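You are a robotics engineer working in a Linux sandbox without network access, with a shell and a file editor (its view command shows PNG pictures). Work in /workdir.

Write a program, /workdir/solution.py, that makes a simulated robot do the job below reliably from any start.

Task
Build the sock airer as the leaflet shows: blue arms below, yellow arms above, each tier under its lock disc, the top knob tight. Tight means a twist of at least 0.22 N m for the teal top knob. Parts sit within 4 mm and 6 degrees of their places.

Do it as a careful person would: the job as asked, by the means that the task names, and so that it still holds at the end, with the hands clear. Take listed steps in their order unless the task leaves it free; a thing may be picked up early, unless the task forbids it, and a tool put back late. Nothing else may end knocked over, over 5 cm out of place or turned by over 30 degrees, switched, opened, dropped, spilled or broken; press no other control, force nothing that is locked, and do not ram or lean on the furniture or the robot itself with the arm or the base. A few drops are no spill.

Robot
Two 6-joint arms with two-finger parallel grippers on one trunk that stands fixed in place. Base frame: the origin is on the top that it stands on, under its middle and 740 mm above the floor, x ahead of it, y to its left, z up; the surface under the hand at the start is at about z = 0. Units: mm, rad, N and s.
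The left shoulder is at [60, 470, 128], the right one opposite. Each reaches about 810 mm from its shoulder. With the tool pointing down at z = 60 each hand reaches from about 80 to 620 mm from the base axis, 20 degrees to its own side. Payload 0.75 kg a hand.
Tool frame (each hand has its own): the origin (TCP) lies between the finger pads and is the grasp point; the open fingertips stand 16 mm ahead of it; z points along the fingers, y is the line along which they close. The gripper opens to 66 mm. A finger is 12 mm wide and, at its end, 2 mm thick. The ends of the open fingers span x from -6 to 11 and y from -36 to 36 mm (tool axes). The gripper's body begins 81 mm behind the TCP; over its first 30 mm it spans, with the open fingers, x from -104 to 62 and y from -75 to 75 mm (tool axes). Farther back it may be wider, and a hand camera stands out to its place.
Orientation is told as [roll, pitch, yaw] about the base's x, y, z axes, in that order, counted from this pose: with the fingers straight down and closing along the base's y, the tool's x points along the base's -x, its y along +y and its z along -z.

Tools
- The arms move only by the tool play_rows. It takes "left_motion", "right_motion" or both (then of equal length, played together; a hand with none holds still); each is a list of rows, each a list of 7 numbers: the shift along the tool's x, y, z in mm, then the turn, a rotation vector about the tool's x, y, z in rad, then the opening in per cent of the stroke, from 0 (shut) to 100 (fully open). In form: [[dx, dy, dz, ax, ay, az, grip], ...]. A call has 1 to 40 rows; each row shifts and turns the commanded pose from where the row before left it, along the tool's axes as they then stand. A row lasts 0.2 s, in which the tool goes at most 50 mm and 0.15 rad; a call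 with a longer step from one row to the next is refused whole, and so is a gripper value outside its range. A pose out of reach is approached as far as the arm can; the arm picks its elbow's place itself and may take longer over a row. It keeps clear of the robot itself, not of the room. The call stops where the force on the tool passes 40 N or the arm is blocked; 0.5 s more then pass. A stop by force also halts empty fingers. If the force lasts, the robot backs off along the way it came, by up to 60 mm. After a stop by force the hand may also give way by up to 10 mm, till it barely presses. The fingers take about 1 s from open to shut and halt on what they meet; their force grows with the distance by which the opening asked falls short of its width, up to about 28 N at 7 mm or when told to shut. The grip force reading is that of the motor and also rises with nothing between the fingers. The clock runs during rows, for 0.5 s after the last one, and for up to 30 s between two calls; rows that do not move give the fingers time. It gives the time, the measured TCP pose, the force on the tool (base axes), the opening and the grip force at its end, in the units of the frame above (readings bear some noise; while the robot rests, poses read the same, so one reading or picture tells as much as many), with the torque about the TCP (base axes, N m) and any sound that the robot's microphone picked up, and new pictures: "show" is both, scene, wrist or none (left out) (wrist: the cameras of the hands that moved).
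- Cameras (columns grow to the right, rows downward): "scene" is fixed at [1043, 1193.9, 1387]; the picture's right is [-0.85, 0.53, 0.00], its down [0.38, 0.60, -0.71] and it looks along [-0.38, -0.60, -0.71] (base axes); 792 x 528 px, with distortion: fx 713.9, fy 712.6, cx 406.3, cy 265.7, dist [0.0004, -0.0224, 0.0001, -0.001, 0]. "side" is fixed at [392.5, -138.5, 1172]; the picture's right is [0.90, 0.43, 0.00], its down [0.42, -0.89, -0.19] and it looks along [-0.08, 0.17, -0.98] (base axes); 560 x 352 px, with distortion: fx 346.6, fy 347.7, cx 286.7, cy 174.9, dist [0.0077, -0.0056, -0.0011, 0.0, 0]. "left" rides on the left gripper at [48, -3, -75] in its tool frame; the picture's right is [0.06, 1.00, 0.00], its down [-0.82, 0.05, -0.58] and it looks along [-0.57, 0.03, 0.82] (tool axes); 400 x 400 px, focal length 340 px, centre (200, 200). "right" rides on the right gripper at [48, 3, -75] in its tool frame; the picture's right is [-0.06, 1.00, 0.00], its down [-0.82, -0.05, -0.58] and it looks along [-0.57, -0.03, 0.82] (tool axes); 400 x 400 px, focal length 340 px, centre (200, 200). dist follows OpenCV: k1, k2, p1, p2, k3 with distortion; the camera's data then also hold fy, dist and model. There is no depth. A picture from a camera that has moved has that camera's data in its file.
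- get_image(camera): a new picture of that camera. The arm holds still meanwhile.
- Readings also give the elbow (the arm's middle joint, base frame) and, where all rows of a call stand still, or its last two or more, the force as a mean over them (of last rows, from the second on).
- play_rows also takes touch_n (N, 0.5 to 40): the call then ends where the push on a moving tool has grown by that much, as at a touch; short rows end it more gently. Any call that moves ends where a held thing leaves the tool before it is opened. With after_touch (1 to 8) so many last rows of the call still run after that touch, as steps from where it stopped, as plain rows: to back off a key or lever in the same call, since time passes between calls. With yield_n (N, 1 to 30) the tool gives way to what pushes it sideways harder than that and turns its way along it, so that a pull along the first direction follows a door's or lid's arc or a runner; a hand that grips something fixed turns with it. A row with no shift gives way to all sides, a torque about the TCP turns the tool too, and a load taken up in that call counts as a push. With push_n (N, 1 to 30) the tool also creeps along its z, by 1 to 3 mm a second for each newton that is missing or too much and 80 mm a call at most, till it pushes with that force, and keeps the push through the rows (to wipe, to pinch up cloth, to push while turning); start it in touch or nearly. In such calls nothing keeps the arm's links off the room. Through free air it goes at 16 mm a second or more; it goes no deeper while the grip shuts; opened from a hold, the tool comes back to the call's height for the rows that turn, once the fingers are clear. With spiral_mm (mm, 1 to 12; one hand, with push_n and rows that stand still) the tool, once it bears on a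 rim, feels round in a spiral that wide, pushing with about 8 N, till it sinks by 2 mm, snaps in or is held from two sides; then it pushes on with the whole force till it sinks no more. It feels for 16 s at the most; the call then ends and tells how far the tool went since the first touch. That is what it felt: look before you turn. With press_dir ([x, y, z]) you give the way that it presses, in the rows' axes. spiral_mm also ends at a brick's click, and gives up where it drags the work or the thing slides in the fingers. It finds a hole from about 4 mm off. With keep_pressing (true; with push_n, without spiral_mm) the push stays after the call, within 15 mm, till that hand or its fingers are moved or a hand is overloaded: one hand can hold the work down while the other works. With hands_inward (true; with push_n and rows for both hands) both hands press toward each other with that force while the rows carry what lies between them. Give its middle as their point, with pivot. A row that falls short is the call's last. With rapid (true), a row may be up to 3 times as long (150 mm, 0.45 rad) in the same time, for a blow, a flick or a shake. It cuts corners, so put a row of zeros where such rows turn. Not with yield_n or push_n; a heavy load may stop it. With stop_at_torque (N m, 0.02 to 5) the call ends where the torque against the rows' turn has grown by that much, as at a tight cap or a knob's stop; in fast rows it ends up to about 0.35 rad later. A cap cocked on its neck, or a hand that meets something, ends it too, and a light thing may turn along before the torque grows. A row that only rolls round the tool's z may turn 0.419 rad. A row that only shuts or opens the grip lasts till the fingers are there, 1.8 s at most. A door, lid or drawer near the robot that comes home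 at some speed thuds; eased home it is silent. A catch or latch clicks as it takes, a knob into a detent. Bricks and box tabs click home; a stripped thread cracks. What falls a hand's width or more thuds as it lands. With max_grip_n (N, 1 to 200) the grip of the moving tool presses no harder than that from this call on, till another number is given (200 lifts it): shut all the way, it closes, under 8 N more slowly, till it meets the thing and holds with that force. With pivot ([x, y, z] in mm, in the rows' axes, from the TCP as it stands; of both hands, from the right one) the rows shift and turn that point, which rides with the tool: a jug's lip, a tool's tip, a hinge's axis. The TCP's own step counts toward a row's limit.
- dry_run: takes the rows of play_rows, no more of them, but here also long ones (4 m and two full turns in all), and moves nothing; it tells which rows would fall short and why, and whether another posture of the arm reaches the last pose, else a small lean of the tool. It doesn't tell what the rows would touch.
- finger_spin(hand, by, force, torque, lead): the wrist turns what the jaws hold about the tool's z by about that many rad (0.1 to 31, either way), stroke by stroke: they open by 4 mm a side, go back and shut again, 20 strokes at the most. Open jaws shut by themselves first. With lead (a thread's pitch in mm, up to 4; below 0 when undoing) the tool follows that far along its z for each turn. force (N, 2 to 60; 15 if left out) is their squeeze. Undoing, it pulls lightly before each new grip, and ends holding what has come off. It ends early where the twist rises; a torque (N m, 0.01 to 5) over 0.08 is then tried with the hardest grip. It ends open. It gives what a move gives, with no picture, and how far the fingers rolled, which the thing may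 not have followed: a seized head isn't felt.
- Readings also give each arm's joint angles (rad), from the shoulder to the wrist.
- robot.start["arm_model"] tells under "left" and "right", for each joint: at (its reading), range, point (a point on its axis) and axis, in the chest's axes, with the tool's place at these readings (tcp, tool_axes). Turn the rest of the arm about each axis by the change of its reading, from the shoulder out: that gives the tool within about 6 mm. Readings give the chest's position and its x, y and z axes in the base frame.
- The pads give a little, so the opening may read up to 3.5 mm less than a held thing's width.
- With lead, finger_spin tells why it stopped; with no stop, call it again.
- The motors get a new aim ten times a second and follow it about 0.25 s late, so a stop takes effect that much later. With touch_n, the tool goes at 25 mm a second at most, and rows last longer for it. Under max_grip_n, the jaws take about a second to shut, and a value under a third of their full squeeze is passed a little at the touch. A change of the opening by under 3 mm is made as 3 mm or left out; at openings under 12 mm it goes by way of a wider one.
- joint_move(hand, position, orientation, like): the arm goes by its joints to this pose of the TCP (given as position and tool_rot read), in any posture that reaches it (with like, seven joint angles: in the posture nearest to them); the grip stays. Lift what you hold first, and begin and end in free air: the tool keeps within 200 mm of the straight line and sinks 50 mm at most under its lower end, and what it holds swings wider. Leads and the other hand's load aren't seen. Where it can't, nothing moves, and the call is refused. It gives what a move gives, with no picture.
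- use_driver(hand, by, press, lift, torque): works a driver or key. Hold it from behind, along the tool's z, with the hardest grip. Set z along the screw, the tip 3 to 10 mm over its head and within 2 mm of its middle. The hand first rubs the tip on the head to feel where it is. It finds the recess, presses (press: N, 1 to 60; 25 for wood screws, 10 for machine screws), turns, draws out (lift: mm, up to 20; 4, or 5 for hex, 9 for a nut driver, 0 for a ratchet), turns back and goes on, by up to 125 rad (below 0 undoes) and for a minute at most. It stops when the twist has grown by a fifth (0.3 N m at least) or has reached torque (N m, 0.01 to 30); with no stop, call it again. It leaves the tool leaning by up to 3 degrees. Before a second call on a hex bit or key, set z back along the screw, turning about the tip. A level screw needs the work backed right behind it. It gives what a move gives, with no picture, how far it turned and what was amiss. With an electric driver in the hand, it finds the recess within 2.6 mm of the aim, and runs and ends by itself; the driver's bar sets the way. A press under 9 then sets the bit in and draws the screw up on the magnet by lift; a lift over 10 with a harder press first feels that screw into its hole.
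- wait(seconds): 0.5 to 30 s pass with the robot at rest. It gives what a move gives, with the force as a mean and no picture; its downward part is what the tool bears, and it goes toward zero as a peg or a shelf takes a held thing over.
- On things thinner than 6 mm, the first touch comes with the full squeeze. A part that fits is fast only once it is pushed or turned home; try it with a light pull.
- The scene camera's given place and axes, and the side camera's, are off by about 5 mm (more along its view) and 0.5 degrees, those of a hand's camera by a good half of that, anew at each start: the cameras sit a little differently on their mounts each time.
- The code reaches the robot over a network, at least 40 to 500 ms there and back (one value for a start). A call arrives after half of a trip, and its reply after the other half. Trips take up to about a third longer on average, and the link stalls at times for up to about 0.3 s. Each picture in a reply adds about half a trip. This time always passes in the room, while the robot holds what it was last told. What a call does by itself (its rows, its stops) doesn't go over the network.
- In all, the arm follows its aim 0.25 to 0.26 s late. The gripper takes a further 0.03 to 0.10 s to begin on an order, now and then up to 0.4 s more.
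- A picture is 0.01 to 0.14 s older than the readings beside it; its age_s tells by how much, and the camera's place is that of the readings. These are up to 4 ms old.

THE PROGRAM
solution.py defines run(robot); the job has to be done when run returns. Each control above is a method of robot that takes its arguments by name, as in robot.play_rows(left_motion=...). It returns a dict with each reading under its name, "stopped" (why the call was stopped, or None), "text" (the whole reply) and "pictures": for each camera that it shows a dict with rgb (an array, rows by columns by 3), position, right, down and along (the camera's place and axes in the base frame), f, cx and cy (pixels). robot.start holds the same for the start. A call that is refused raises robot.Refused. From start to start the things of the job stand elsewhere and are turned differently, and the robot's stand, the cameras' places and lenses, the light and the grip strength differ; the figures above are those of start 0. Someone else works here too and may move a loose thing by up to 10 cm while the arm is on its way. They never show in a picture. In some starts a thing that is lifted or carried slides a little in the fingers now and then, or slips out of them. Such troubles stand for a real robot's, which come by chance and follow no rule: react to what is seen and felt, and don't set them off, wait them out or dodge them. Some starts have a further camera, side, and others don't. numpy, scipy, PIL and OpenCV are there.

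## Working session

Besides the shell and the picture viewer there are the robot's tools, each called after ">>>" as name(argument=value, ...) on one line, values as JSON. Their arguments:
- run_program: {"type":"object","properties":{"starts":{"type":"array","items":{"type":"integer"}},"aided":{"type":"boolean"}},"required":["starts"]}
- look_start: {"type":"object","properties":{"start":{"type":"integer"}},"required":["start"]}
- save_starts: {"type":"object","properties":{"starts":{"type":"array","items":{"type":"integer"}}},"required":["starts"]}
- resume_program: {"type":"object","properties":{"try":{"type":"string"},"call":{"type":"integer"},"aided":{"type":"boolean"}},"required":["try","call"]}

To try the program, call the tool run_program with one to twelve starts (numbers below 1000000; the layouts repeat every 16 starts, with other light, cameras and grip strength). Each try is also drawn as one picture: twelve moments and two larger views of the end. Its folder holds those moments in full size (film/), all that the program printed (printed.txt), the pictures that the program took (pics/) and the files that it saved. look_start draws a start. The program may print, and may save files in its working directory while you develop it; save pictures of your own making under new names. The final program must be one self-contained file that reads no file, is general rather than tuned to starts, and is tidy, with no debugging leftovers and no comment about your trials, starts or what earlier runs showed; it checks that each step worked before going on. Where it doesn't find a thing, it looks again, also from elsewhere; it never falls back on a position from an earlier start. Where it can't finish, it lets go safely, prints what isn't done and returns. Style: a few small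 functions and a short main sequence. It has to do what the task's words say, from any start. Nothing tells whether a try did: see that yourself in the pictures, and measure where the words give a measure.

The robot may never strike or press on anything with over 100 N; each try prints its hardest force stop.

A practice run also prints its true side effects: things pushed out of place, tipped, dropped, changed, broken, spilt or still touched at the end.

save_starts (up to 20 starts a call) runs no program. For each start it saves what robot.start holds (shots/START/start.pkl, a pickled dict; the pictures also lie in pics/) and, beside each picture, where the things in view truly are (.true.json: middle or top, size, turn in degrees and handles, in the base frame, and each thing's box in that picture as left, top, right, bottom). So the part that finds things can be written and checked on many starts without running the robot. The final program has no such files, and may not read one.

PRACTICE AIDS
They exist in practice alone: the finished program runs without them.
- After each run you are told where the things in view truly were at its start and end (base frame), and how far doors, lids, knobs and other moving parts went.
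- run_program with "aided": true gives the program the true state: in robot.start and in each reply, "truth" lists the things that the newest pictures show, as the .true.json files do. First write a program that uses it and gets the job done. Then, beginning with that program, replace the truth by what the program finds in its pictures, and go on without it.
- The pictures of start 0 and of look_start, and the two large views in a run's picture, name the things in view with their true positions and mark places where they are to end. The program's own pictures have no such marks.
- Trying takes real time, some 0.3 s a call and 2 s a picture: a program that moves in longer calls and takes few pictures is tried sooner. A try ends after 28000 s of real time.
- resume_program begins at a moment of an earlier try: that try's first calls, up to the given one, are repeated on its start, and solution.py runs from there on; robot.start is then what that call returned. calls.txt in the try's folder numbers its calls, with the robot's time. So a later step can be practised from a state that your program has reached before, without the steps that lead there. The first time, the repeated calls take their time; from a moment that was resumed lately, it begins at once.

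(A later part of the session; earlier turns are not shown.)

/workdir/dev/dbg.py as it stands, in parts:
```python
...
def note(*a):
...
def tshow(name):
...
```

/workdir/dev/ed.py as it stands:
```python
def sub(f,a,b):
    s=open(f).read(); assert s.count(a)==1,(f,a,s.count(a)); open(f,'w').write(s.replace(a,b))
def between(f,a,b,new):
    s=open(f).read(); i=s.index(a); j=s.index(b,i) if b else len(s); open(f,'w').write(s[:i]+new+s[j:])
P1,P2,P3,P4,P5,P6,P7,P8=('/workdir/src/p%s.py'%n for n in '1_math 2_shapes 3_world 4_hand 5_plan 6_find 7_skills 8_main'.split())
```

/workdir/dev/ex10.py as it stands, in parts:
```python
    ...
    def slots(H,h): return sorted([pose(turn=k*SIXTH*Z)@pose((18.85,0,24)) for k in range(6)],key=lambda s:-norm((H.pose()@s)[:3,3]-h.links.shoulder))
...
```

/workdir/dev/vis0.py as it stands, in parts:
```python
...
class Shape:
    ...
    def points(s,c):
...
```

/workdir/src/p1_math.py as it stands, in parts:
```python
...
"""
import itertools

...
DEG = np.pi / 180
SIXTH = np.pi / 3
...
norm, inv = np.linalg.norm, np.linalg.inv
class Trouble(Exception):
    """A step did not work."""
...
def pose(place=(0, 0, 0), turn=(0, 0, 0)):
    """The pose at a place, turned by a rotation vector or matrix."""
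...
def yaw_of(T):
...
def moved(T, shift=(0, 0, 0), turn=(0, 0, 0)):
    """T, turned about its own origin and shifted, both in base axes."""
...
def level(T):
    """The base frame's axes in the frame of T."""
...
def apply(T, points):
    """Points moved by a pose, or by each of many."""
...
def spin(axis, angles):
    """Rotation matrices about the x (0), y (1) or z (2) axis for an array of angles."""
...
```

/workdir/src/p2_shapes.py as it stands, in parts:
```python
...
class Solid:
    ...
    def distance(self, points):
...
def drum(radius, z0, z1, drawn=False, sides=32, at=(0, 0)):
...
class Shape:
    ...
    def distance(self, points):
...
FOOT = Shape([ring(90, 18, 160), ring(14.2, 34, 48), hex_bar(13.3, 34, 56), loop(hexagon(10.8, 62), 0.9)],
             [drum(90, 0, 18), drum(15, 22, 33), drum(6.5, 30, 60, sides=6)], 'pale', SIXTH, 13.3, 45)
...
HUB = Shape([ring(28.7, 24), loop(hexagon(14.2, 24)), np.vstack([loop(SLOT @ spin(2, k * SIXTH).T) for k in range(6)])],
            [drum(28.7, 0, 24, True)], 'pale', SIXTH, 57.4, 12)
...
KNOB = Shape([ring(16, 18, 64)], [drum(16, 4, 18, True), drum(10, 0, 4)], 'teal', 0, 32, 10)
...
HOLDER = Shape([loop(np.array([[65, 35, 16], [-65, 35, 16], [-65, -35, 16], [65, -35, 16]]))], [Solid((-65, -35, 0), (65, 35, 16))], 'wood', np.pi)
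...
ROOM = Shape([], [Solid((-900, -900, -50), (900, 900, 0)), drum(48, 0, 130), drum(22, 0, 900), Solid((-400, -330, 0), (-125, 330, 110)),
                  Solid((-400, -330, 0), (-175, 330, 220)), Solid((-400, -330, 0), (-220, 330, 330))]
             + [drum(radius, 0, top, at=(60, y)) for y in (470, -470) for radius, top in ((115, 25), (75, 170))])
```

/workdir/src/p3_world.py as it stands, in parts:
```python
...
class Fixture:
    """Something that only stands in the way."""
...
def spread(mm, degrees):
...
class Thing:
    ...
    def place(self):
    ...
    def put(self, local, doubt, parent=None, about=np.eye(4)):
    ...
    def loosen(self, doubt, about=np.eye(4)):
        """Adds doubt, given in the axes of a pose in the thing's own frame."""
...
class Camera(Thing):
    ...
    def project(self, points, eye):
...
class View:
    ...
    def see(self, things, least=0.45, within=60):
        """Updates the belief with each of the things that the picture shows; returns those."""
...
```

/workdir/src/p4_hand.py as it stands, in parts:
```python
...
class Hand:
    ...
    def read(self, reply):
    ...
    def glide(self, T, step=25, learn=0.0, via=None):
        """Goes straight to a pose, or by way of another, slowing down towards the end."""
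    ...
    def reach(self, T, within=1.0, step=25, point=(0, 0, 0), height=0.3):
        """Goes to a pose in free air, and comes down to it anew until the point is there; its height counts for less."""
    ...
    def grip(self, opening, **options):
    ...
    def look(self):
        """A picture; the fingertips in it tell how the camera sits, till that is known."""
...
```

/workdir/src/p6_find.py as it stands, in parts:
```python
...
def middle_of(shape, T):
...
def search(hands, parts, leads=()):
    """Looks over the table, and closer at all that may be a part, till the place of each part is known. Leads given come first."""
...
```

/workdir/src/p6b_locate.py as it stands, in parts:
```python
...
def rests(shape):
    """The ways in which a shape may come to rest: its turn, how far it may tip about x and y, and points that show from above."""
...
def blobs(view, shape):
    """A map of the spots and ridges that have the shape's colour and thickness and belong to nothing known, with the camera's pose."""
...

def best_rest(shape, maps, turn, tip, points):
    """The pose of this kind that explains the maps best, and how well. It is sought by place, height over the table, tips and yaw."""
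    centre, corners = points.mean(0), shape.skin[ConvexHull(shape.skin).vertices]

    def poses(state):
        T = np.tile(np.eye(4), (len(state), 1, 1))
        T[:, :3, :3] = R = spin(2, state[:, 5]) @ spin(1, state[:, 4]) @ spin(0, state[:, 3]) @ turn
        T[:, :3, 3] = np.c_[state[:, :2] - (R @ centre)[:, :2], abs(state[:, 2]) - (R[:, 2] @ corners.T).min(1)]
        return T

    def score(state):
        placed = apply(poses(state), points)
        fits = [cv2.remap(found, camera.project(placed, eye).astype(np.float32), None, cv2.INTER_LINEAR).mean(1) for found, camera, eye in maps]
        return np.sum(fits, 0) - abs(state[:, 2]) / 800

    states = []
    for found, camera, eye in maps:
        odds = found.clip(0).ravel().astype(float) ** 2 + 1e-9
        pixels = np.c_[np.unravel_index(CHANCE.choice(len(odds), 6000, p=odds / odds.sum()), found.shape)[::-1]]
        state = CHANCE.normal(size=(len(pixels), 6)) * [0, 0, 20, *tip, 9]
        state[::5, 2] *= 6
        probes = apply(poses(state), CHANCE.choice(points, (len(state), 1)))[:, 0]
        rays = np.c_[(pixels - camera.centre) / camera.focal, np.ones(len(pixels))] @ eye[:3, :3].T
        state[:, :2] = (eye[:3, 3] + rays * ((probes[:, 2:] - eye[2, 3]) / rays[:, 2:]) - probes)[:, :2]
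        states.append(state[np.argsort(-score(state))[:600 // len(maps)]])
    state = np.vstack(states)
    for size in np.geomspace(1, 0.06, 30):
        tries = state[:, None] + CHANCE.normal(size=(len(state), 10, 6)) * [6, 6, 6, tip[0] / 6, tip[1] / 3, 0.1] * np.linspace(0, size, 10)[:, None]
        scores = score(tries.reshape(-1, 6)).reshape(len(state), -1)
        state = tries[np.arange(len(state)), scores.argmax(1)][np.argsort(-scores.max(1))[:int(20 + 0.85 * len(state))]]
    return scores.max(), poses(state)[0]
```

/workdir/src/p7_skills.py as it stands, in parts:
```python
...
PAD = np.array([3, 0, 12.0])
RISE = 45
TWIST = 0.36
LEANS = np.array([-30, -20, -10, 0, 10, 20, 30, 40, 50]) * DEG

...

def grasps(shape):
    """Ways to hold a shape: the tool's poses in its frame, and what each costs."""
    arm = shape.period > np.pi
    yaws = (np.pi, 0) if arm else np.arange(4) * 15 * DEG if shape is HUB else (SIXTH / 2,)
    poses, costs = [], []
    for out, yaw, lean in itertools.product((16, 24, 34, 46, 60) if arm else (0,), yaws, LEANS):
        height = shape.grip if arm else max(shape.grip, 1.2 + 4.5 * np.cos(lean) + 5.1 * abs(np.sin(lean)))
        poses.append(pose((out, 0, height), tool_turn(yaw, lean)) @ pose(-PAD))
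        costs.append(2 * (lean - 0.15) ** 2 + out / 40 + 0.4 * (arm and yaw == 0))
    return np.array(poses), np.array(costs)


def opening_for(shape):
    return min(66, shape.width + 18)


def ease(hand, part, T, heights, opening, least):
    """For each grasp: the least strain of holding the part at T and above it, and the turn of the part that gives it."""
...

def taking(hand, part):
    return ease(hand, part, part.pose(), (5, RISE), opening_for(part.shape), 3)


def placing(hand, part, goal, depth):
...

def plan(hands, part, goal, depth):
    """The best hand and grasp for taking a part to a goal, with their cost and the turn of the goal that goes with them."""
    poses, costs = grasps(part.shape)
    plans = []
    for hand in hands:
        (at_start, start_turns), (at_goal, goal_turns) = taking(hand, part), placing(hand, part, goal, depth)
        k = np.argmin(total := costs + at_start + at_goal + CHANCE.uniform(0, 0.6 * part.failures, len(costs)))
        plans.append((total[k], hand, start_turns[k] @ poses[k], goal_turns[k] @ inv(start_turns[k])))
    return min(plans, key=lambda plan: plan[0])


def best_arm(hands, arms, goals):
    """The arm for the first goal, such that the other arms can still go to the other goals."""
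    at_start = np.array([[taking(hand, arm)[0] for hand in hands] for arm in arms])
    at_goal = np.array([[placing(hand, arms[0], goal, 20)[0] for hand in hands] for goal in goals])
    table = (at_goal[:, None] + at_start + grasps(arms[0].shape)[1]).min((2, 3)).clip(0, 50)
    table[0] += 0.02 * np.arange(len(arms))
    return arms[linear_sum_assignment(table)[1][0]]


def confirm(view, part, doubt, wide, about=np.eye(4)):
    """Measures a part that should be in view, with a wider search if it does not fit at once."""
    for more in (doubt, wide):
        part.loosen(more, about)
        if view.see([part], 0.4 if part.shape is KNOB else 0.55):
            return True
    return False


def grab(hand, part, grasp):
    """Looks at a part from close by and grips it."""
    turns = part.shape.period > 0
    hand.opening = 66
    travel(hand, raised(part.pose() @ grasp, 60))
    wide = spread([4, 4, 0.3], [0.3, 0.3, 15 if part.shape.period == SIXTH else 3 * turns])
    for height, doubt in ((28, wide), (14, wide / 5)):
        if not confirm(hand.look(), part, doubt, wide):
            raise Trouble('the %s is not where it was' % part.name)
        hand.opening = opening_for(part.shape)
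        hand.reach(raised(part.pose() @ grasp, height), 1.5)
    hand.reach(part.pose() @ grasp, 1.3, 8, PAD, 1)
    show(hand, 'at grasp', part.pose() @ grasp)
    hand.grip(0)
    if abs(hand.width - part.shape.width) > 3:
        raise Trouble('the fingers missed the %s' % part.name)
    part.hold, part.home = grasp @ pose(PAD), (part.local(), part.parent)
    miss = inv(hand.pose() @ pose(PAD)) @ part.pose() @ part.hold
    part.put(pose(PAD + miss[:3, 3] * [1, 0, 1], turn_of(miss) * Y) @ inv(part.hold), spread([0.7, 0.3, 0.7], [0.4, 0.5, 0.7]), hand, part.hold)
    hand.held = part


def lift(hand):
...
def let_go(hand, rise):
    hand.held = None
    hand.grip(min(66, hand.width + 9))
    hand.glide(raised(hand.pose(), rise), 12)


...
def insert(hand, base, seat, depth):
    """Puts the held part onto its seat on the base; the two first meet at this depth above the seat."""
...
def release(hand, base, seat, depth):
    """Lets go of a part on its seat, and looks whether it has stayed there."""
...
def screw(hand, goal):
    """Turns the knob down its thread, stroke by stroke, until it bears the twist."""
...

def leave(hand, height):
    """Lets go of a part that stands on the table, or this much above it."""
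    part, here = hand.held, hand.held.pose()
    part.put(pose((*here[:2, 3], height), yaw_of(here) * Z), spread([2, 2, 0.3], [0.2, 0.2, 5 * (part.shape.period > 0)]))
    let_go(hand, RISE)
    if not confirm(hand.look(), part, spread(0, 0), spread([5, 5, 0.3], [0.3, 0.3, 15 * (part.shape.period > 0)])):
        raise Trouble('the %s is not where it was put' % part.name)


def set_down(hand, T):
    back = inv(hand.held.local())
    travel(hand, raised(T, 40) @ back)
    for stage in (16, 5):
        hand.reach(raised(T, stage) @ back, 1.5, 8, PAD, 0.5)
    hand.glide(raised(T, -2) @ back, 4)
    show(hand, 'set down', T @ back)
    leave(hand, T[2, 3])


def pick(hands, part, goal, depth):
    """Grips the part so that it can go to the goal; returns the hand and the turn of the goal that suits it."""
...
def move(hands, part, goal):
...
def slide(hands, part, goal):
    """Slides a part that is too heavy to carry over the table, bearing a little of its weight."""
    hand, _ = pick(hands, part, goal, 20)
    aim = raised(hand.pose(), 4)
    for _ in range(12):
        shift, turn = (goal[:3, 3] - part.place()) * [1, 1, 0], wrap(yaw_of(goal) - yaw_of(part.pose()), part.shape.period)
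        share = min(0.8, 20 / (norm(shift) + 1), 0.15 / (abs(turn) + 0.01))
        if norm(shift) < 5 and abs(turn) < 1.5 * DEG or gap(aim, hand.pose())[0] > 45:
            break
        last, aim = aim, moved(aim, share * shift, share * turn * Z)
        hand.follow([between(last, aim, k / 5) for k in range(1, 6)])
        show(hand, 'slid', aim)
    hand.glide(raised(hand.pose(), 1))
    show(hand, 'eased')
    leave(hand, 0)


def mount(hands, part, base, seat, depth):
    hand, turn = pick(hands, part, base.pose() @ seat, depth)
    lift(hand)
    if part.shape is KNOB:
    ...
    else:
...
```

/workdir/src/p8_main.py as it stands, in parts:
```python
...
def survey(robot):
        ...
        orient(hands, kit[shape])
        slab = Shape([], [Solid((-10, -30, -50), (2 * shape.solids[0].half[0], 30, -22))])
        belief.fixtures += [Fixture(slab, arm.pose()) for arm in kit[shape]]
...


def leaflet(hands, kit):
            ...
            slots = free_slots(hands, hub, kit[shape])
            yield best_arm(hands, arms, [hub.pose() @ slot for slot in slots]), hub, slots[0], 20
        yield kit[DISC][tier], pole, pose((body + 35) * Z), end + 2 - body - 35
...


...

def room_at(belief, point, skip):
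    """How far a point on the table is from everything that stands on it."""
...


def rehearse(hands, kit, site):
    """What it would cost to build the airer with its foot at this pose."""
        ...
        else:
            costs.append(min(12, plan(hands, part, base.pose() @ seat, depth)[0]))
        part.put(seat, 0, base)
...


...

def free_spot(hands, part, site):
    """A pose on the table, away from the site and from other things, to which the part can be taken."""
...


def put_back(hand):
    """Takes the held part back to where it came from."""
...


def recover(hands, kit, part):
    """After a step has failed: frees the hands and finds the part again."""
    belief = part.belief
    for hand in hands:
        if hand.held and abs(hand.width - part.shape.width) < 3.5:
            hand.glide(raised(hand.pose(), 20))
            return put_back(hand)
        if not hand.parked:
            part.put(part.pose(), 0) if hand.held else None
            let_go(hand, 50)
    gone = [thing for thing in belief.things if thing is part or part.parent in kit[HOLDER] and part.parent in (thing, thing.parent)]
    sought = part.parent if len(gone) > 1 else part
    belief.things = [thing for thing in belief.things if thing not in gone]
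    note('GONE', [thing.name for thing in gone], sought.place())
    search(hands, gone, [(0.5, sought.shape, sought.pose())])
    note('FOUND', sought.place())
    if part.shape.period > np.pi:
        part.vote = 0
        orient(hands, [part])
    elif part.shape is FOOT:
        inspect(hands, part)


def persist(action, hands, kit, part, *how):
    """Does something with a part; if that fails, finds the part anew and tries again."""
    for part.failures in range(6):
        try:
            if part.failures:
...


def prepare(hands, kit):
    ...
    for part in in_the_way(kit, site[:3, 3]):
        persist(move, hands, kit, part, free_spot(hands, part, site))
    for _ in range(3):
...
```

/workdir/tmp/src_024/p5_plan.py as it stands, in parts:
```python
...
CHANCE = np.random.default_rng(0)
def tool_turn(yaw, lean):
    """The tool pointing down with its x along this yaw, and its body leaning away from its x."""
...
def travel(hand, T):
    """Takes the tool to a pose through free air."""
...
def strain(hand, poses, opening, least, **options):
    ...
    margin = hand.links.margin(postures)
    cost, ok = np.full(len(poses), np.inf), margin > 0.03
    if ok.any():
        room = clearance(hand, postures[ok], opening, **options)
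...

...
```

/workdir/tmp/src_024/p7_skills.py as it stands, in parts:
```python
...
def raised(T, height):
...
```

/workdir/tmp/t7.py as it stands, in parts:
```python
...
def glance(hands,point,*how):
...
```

View /workdir/tmp/a.png

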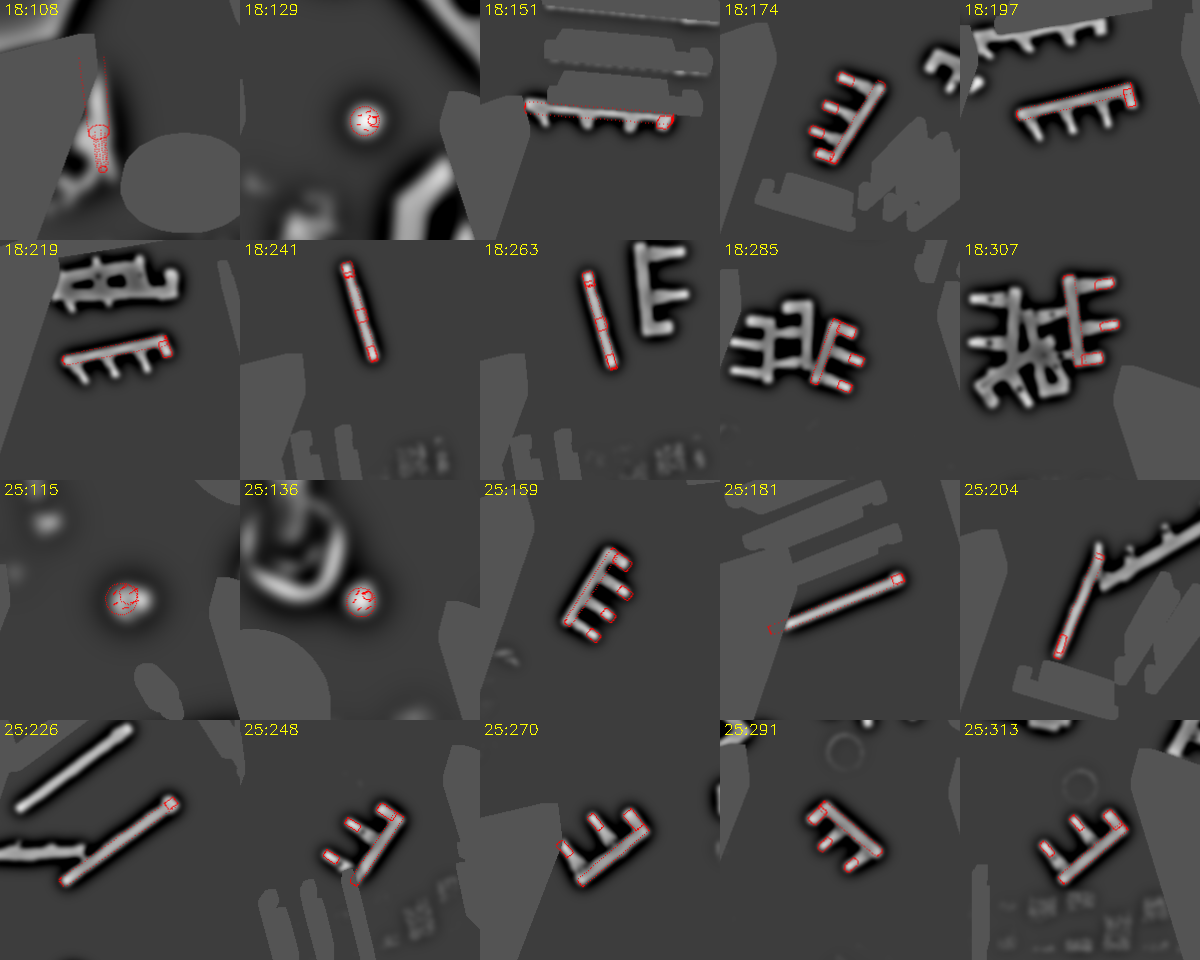

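```bash
cd /workdir; python3 - <<'E'
exec(open('/workdir/dev/ed.py').read())
L='/workdir/src/p6b_locate.py'
sub(L,'''def best_rest(shape, maps, turn, tip, points):
    """The pose of this kind that explains the maps best, and how well. It is sought by place, height over the table, tips and yaw."""
    centre, corners''','''def best_rest(shape, maps, ruled_out, turn, tip, points):
    """How well each map shows the pose of this kind that explains them best, and that pose.
    It is sought by its place, height over the table, tips and yaw."""
    centre, corners''')
between(L,'    def score(state):','    states = []','''    def fits(state):
        placed = apply(poses(state), points)
        banned = np.any([other.distance(placed.mean(1)) < 0 for other in ruled_out], 0)
        shown = [cv2.remap(found, camera.project(placed, eye).astype(np.float32), None, cv2.INTER_LINEAR) for found, camera, eye in maps]
        return np.mean(shown, 2) - banned - abs(state[:, 2]) / 2000

''')
sub(L,'np.argsort(-score(state))','np.argsort(-fits(state).sum(0))')
sub(L,'scores = score(tries.reshape(-1, 6)).reshape','scores = fits(tries.reshape(-1, 6)).sum(0).reshape')
sub(L,'    return scores.max(), poses(state)[0]\n','''    return fits(state[:1])[:, 0], poses(state[:1])[0]


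def verify(hands, part, T):
    """Whether the part's edges, seen from several sides, bear out that it rests about at T."""
    hexed = part.shape.period == SIXTH
    part.put(T, spread(5, [2, 2, 20 * (T[2, 2] > 0.7)] if hexed else [5, 5, 5 * (part.shape.period > 0)]))
    part.belief.fixtures.append(Fixture(part.shape, T))
    seen = 0
    for k in range(6):
        view = glance(hands, middle_of(part.shape, part.pose()) + 60 * Z * (not part.shape.colour) * T[2, 2], 230, 25 * DEG, 2.4 * k + part.failures)
        seen += len(view.see([part], 0.55 if part.shape.colour else 0.45)) if view else 0
        if seen == 3 or k - seen == 2:
            break
    part.belief.fixtures.pop()
    return seen >= 2


def locate(hands, part):
    """Finds a part however it lies, looking farther and farther round its last place."""
    point = last = middle_of(part.shape, part.pose()) * [1, 1, 0] + 20 * Z
    maps, ruled_out, follows, explored = [], [ROOM], 0, 0
    for k in range(36):
        if view := glance(hands, point, 380, 22 * DEG * (k > 0), 2.4 * k if k else None):
            maps = maps[-7:] + [blobs(view, part.shape)]
        if maps:
            fits, T = max((best_rest(part.shape, maps, ruled_out, *rest) for rest in rests(part.shape)), key=lambda best: best[0].sum())
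            point, follows = middle_of(part.shape, T), follows + 1
            note('LOCATE', fits, point, np.arccos(T[2, 2]) / DEG)
            if (fits > 0.1).sum() > 2:
                if verify(hands, part, T):
                    return part.belief.things.append(part)
                ruled_out.append(drum(25, 0, 400, at=point[:2]))
        if not maps or fits.sum() < 0.15 or follows > 3:
            follows, explored = 0, explored + 1
            point = (last + spin(2, 2.4 * explored) @ X * 100 * explored ** 0.5).clip([-50, -550, 0], [480, 550, 99])
    part.put(pose(last), 0)
    raise Trouble('cannot find the ' + part.name)
''')
sub(P5,"margin > 0.03\n","(margin > 0.03) & (poses[:, 2, 2] < -0.55)\n")
between(P7,'def grasps(','def opening_for(','''@functools.cache
def grasps(shape):
    """Ways to hold a shape: the tool's poses in its frame, and what each costs."""
    def clear(lean):
        return 1.2 + 4.5 * np.cos(lean) + 5.1 * abs(np.sin(lean))

    if shape.period > np.pi:
        ways = [((out, 0, shape.grip), tool_turn(yaw, lean), lean, out / 40 + 0.4 * (yaw == 0))
                for out, yaw, lean in itertools.product((16, 24, 34, 46, 60), (np.pi, 0), LEANS)]
        ways += [((out, side * (clear(lean) - 5), 5), spin(0, -side * np.pi / 2) @ tool_turn(yaw, lean), lean, 1 + 0.5 * (out < 30))
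                 for out, side, yaw, lean in itertools.product((16, 57), (1, -1), (np.pi, 0), LEANS[1:6:2])]
        ways += [((0, 3 * side, -15), spin(0, -side * angle * DEG) @ tool_turn(-side * facing * np.pi / 2, 0), 0, 1)
                 for side in (1, -1) for angle, facing in ((45, 1), (50, 1), (55, 1), (55, -1), (135, 1), (135, -1))]
    elif shape.colour:
        ways = [((0, 0, max(shape.grip, clear(lean))), tool_turn(yaw, lean), lean, 0)
                for yaw in (np.arange(4) * 15 * DEG if shape is HUB else [SIXTH / 2]) for lean in LEANS]
    else:
        ways = [((0, 0, shape.grip if lean < 35 * DEG else 2 * shape.solids[0].half[2] + 18), tool_turn(SIXTH / 2, lean), lean, 0)
                for lean in (*LEANS, 70 * DEG, 100 * DEG)]
    return (np.array([pose(place, turn) @ pose(-PAD) for place, turn, _, _ in ways]),
            np.array([cost + 2 * (lean - 0.15) ** 2 for _, _, lean, cost in ways]))


''')
sub(P1,'import itertools','import functools\nimport itertools')
sub(P7,'''def taking(hand, part):
    return ease(hand, part, part.pose(), (5, RISE)''','''def taking(hand, part, start):
    return ease(hand, part, start, (5, RISE)''')
sub(P7,'def plan(hands, part, goal, depth):\n    """The best hand and grasp for taking a part to a goal','def plan(hands, part, start, goal, depth=20):\n    """The best hand and grasp for taking a part from a start to a goal')
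sub(P7,'= taking(hand, part), placing','= taking(hand, part, start), placing')
sub(P7,'taking(hand, arm)[0]','taking(hand, arm, arm.pose())[0]')
sub(P7,'placing(hand, arms[0], goal, 20)','placing(hand, arms[0], goal, TAB)')
sub(P7,'RISE = 45\n','RISE = 45\nTAB = 22\n')
sub(P7,'0.6 * part.failures, len','0.4 * part.failures, len')
sub(P7,'plan(hands, part, goal, depth)\n    note','plan(hands, part, part.pose(), goal, depth)\n    note')
between(P7,'def confirm(','    hand.reach(part.pose() @ grasp, 1.3','''def confirm(view, part, doubt, wide, about=np.eye(4)):
    """Measures a part that should be in view, with a wider search if it does not fit at once."""
    for more in (doubt, wide):
        part.loosen(more, about)
        if view.see([part], 0.4 if part.shape is KNOB or not part.shape.colour and part.failures else 0.55):
            return True
    return False


def astray(part):
    """How far a part that rests somewhere may be from where it is thought to be, along and about the base's axes."""
    return spread([4, 4, 0.3], [0.3, 0.3, 15 if part.shape.period == SIXTH and part.pose()[2, 2] > 0.7 else 3 * (part.shape.period > 0)])


def grab(hand, part, grasp):
    """Looks at a part from close by and grips it."""
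    hand.opening = 66
    travel(hand, raised(part.pose() @ grasp, 60))
    for height, share in ((28, 1), (14, 0.2)):
        if not confirm(hand.look(), part, share * astray(part), astray(part), level(part.pose())):
            raise Trouble('the %s is not where it was' % part.name)
        hand.opening = opening_for(part.shape)
        hand.reach(raised(part.pose() @ grasp, height), 1.5)
''')
sub(P7,"spread([0.7, 0.3, 0.7], [0.4, 0.5, 0.7]), hand, part.hold)","spread([0.7, 0.3, 0.7], [0.4, 0.5, 0.7]) * (1 + (part.failures > 0)), hand, part.hold)")
sub(P7,"hand.glide(raised(hand.pose(), rise), 12)","hand.glide(raised(back := hand.pose() @ pose(-14 * Z), rise - 10), 12, via=back)")
between(P7,'def leave(','def set_down(','''def leave(hand, T):
    """Lets go of a part that rests as it would at T, but for its place and yaw."""
    part, here = hand.held, hand.held.pose()
    T = moved(T, (here - T)[:3, 3] * [1, 1, 0], yaw_of(here @ inv(T)) * Z)
    part.put(T, astray(part) / 2, about=level(T))
    let_go(hand, RISE)
    if not confirm(hand.look(), part, spread(0, 0), astray(part), level(T)):
        raise Trouble('the %s is not where it was put' % part.name)


''')
sub(P7,'leave(hand, T[2, 3])','leave(hand, T)')
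sub(P7,'leave(hand, 0)','leave(hand, goal)')
between(P7,'def mount(',None,'''def room_at(belief, points, skip):
    """How far points over the table are from everything that stands on it."""
    solids = [(inv(thing.pose()), solid) for thing in belief.things + belief.fixtures if thing not in skip for solid in thing.shape.solids]
    columns = points[..., None, :] * [1, 1, 0] + np.outer([12, 30], Z)
    return np.min([solid.distance(apply(back, columns)).min(-1) for back, solid in solids if solid is not ROOM.solids[0]], 0)


def free_spots(part, site, turn):
    """Poses on the table, turned thus and by some yaw, that are clear of the site and of other things; the nearest come first."""
    belief, skin = part.belief, part.shape.skin @ turn.T
    marks = [middle_of(thing.shape, thing.pose()) for thing in belief.things + belief.fixtures[1:]]
    spots = np.array([pose((x, y, -skin[:, 2].min()), spin(2, CHANCE.uniform(0, 7) * (part.shape.period > 0)) @ turn)
                      for x in range(-60, 500, 15) for y in range(-480, 481, 15)])
    rim = apply(spots, part.shape.skin[ConvexHull(skin[:, :2]).vertices[::1 + int(part.shape.solids[0].radius / 15)]])
    rim = np.concatenate([rim, (rim + np.roll(rim, 1, 1)) / 2, rim.mean(1, keepdims=True)], 1)
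    ok = np.any([rim[..., 0] < x + 25 - 0.1 * abs(rim[..., 1] - y) for x, y, _ in marks], 0).all(1) & (norm((rim - site)[..., :2], axis=2) > 230).all(1)
    spots = spots[ok][room_at(belief, rim[ok], [part]).min(1) > 32]
    return spots[np.argsort(norm(spots[:, :3, 3] - part.place(), axis=1))]


def best_spot(hands, part, goal):
    """A free pose on the table to which the part can be taken, and from which it can go on to the goal or else be stood up."""
    lying = [spin(0, np.pi / 2), spin(0, -np.pi / 2)] if part.shape.period > np.pi else [rest[0] for rest in rests(part.shape)[1:]]
    for turns in ([np.eye(3)], lying):
        options = []
        for turn in turns:
            spots = free_spots(part, goal[:3, 3], turn)
            for k, spot in enumerate(spots[::1 + len(spots) // 60]):
                onward = pose((*spot[:2, 3], -part.shape.skin[:, 2].min()), yaw_of(spot) * Z) if turns is lying else goal
                if np.isfinite(cost := plan(hands, part, part.pose(), spot)[0]):
                    options.append((cost + plan(hands, part, spot, onward)[0] + k / 40, len(options), spot))
        if options and np.isfinite(min(options)[0]):
            return min(options)[2]
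    raise Trouble('no way to move the ' + part.name)


def put_aside(hands, part, goal):
    move(hands, part, best_spot(hands, part, goal))


def mount(hands, part, base, seat, depth):
    """Takes a part to its seat, by way of the table if no grasp suits both ends."""
    for _ in range(2):
        if np.isinf(plan(hands, part, part.pose(), base.pose() @ seat, depth)[0]):
            put_aside(hands, part, base.pose() @ seat)
    hand, turn = pick(hands, part, base.pose() @ seat, depth)
    lift(hand)
    if part.shape is KNOB:
        insert(hand, base, raised(seat @ turn, 5), depth - 5)
        screw(hand, base.pose() @ seat @ turn)
    else:
        insert(hand, base, seat @ turn, depth)
    release(hand, base, seat @ turn, depth)
''')
between(P8,'def room_at(','def rehearse(','')
between(P8,'def free_spot(','def put_back(','')
sub(P8,'plan(hands, part, base.pose() @ seat, depth)','plan(hands, part, part.pose(), base.pose() @ seat, depth)')
sub(P8,'hub, slots[0], 20','hub, slots[0], TAB')
sub(P8,'(2 * shape.solids[0].half[0], 30, -22)','(2 * shape.solids[0].half[0], 30, -26)')
sub(P8,'persist(move, hands, kit, part, free_spot(hands, part, site))','persist(put_aside, hands, kit, part, raised(site, 200))')
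between(P8,'def recover(','def persist(','''def recover(hands, kit, part):
    """After a step has failed: frees the hands and finds the part again."""
    belief = part.belief
    for hand in hands:
        if hand.held and abs(hand.width - part.shape.width) < 3.5 and part.failures < 4:
            hand.glide(raised(hand.pose(), 20))
            return put_back(hand)
        if hand.held:
            part.put(part.pose(), 0)
            let_go(hand, 50)
        elif not hand.parked:
            hand.grip(opening_for(part.shape) if hand.width < part.shape.width + 9 else hand.width)
            hand.glide(raised(hand.pose(), 30))
    holder = kit[HOLDER][0]
    gone = [thing for thing in belief.things if thing is part or part.parent is holder and holder in (thing, thing.parent)]
    belief.things = [thing for thing in belief.things if thing not in gone]
    note('GONE', [thing.name for thing in gone], part.place())
    if part.shape is FOOT:
        search(hands, gone, [(0.5, FOOT, part.pose())])
    elif len(gone) > 1:
        raise Trouble('todo')
    else:
        locate(hands, part)
    note('FOUND', part.place(), np.arccos(part.pose()[2, 2]) / DEG); tshow(part.name.split()[-1])


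''')
E
grep -n "stage" src/p7_skills.py | head -3
```

```text
163:    for stage, within in ((depth + 15, 4), (depth + 9, 4), (depth + 3.5, 0.7)):
164:        hand.reach(raised(goal, stage) @ back, within, 6, tip, 0.2)
165:        note('   stage', stage, hand.miss(raised(goal, stage) @ back, tip))
```

```bash
cd /workdir && wc -l src/*.py && cat src/p8_main.py
```

```text
  108 src/p1_math.py
  128 src/p2_shapes.py
  255 src/p3_world.py
  195 src/p4_hand.py
  127 src/p5_plan.py
  194 src/p6_find.py
   96 src/p6b_locate.py
  375 src/p7_skills.py
  155 src/p8_main.py
 1633 total

# ---------------------------------------------------------------- the job

KIT = (('foot', FOOT, 1), ('dish', DISH, 1), ('long pole', LONG_POLE, 1), ('short pole', SHORT_POLE, 1), ('hub', HUB, 2), ('lock disc', DISC, 2),
       ('knob', KNOB, 1), ('blue arm', BLUE_ARM, 6), ('yellow arm', YELLOW_ARM, 6), ('pole holder', HOLDER, 1))
SMALL = (HUB, DISC, KNOB)


def survey(robot):
    """Finds all parts; returns the hands and the parts of each shape."""
    belief = Belief()
    hands = [Hand(robot, belief, side) for side in ('left', 'right')]
    hands[0].other, hands[1].other = hands[::-1]
    kit = {shape: [Thing(belief, name, shape, np.eye(4), spread(0, 0)) for _ in range(count)] for name, shape, count in KIT}
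    belief.fixtures = [Fixture(ROOM), Fixture(UNSEEN)]
    for hand in hands:
        hand.jump(raised(hand.pose(), 270 - hand.pose()[2, 3]))
    for hand in hands:
        park(hand)
    search(hands, sum(kit.values(), []))
    belief.fixtures.pop()
    for shape in (BLUE_ARM, YELLOW_ARM):
        orient(hands, kit[shape])
        slab = Shape([], [Solid((-10, -30, -50), (2 * shape.solids[0].half[0], 30, -26))])
        belief.fixtures += [Fixture(slab, arm.pose()) for arm in kit[shape]]
    return hands, kit


def leaflet(hands, kit):
    """The leaflet's steps: the part, what it goes on, its seat there and the depth of the fit."""
    (foot,), (dish,), (long,), (short,) = (kit[shape] for shape in (FOOT, DISH, LONG_POLE, SHORT_POLE))
    yield dish, foot, pose(22 * Z), 40
    for tier, (pole, base, height, shape) in enumerate(((long, foot, 34, BLUE_ARM), (short, long, 160, YELLOW_ARM))):
        hub, body, end = kit[HUB][tier], pole.shape.solids[0].half[2] * 2, pole.shape.top
        yield pole, base, pose(height * Z), base.shape.top + 2 - height
        yield hub, pole, pose(body * Z), end + 2 - body
        while arms := [arm for arm in kit[shape] if arm.parent is not hub]:
            slots = free_slots(hands, hub, kit[shape])
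            yield best_arm(hands, arms, [hub.pose() @ slot for slot in slots]), hub, slots[0], TAB
        yield kit[DISC][tier], pole, pose((body + 35) * Z), end + 2 - body - 35
    yield kit[KNOB][0], short, pose(132 * Z), 14


def free_slots(hands, hub, arms):
    """The hub's empty slots; those farthest from the hand that brings the arms come first."""
    slots = [pose(turn=k * SIXTH * Z) @ pose((18.85, 0, 24)) for k in range(6)]
    slots = [slot for slot in slots if not any(arm.parent is hub and gap(arm.local(), slot)[0] < 9 for arm in arms)]
    shoulder = min((hand.links.shoulder for hand in hands), key=lambda shoulder: sum(norm(shoulder - arm.place()) for arm in arms))
    return sorted(slots, key=lambda slot: -norm(apply(hub.pose(), slot[:3, 3]) - shoulder))


def nearest_first(kit, point):
    for parts in kit.values():
        parts.sort(key=lambda part: norm((part.place() - point)[:2]))


def in_the_way(kit, point):
    """The small parts that would lie under the airer at this point."""
    swept = kit[FOOT][0].belief.near(kit[FOOT][0].place(), point, 70)
    return [part for shape in SMALL for part in kit[shape] if norm((part.place() - point)[:2]) < (160 if part is kit[HUB][0] else 245)
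            or part in swept and norm(part.place() - point) < norm(part.place() - kit[FOOT][0].place()) + 20]


def rehearse(hands, kit, site):
    """What it would cost to build the airer with its foot at this pose."""
    belief, parts = hands[0].belief, sum(kit.values(), [])
    before = belief.mean.copy(), belief.cov.copy(), belief.things, [(part.base, part.parent) for part in parts]
    nearest_first(kit, site[:3, 3])
    costs = [0.3 * len(in_the_way(kit, site[:3, 3]))]
    belief.things = [thing for thing in belief.things if thing.shape not in SMALL]
    kit[FOOT][0].put(site, 0)
    for part, base, seat, depth in leaflet(hands, kit):
        if part.shape in SMALL:
            belief.things.append(part)
        else:
            costs.append(min(12, plan(hands, part, part.pose(), base.pose() @ seat, depth)[0]))
        part.put(seat, 0, base)
    belief.mean, belief.cov, belief.things, places = before
    for part, (base, parent) in zip(parts, places):
        part.base, part.parent = base, parent
    note('site', site[:2, 3], round(yaw_of(site) / DEG), np.round(costs, 1), sum(costs))
    return sum(costs)


def choose_site(hands, kit):
    """The pose of the foot at which both hands can best reach all that they have to."""
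    here, skip = kit[FOOT][0].pose(), kit[FOOT] + [part for shape in SMALL for part in kit[shape]]
    points = [np.array([x, y, 0.0]) for x in (175, 205) for y in (-40, -10, 20, 50, 80)]
    sites = [here] + [pose(point, SIXTH / 2 * Z) for point in points if room_at(hands[0].belief, point, skip) > 115]
    site = min(sites, key=lambda site: rehearse(hands, kit, site) + 1.5 * (site is not here))
    nearest_first(kit, site[:3, 3])
    return site


def put_back(hand):
    """Takes the held part back to where it came from."""
    local, parent = hand.held.home
    if parent:
        insert(hand, parent, local, 26)
        release(hand, parent, local, 26)
    else:
        set_down(hand, local)


def recover(hands, kit, part):
    """After a step has failed: frees the hands and finds the part again."""
    belief = part.belief
    for hand in hands:
        if hand.held and abs(hand.width - part.shape.width) < 3.5 and part.failures < 4:
            hand.glide(raised(hand.pose(), 20))
            return put_back(hand)
        if hand.held:
            part.put(part.pose(), 0)
            let_go(hand, 50)
        elif not hand.parked:
            hand.grip(opening_for(part.shape) if hand.width < part.shape.width + 9 else hand.width)
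            hand.glide(raised(hand.pose(), 30))
    holder = kit[HOLDER][0]
    gone = [thing for thing in belief.things if thing is part or part.parent is holder and holder in (thing, thing.parent)]
    belief.things = [thing for thing in belief.things if thing not in gone]
    note('GONE', [thing.name for thing in gone], part.place())
    if part.shape is FOOT:
        search(hands, gone, [(0.5, FOOT, part.pose())])
    elif len(gone) > 1:
        raise Trouble('todo')
    else:
        locate(hands, part)
    note('FOUND', part.place(), np.arccos(part.pose()[2, 2]) / DEG); tshow(part.name.split()[-1])


def persist(action, hands, kit, part, *how):
    """Does something with a part; if that fails, finds the part anew and tries again."""
    for part.failures in range(6):
        try:
            if part.failures:
                recover(hands, kit, part)
            return action(hands, part, *how)
        except Trouble as trouble:
            note('TROUBLE', trouble); tshow(None)
            print('Trouble:', trouble)
    raise Trouble('gave up on the ' + part.name)


def prepare(hands, kit):
    """Clears a site for the airer and stands the foot there."""
    foot = kit[FOOT][0]
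    persist(inspect, hands, kit, foot)
    site = choose_site(hands, kit)
    for part in in_the_way(kit, site[:3, 3]):
        persist(put_aside, hands, kit, part, raised(site, 200))
    for _ in range(3):
        note('FOOT', foot.place(), yaw_of(foot.pose()) / DEG, site[:3, 3], yaw_of(site) / DEG); tshow('foot')
        if norm(foot.place() - site[:3, 3]) > 9 or abs(wrap(yaw_of(foot.pose()) - yaw_of(site), SIXTH)) > 5 * DEG:
            persist(slide, hands, kit, foot, site)
            persist(inspect, hands, kit, foot)
```

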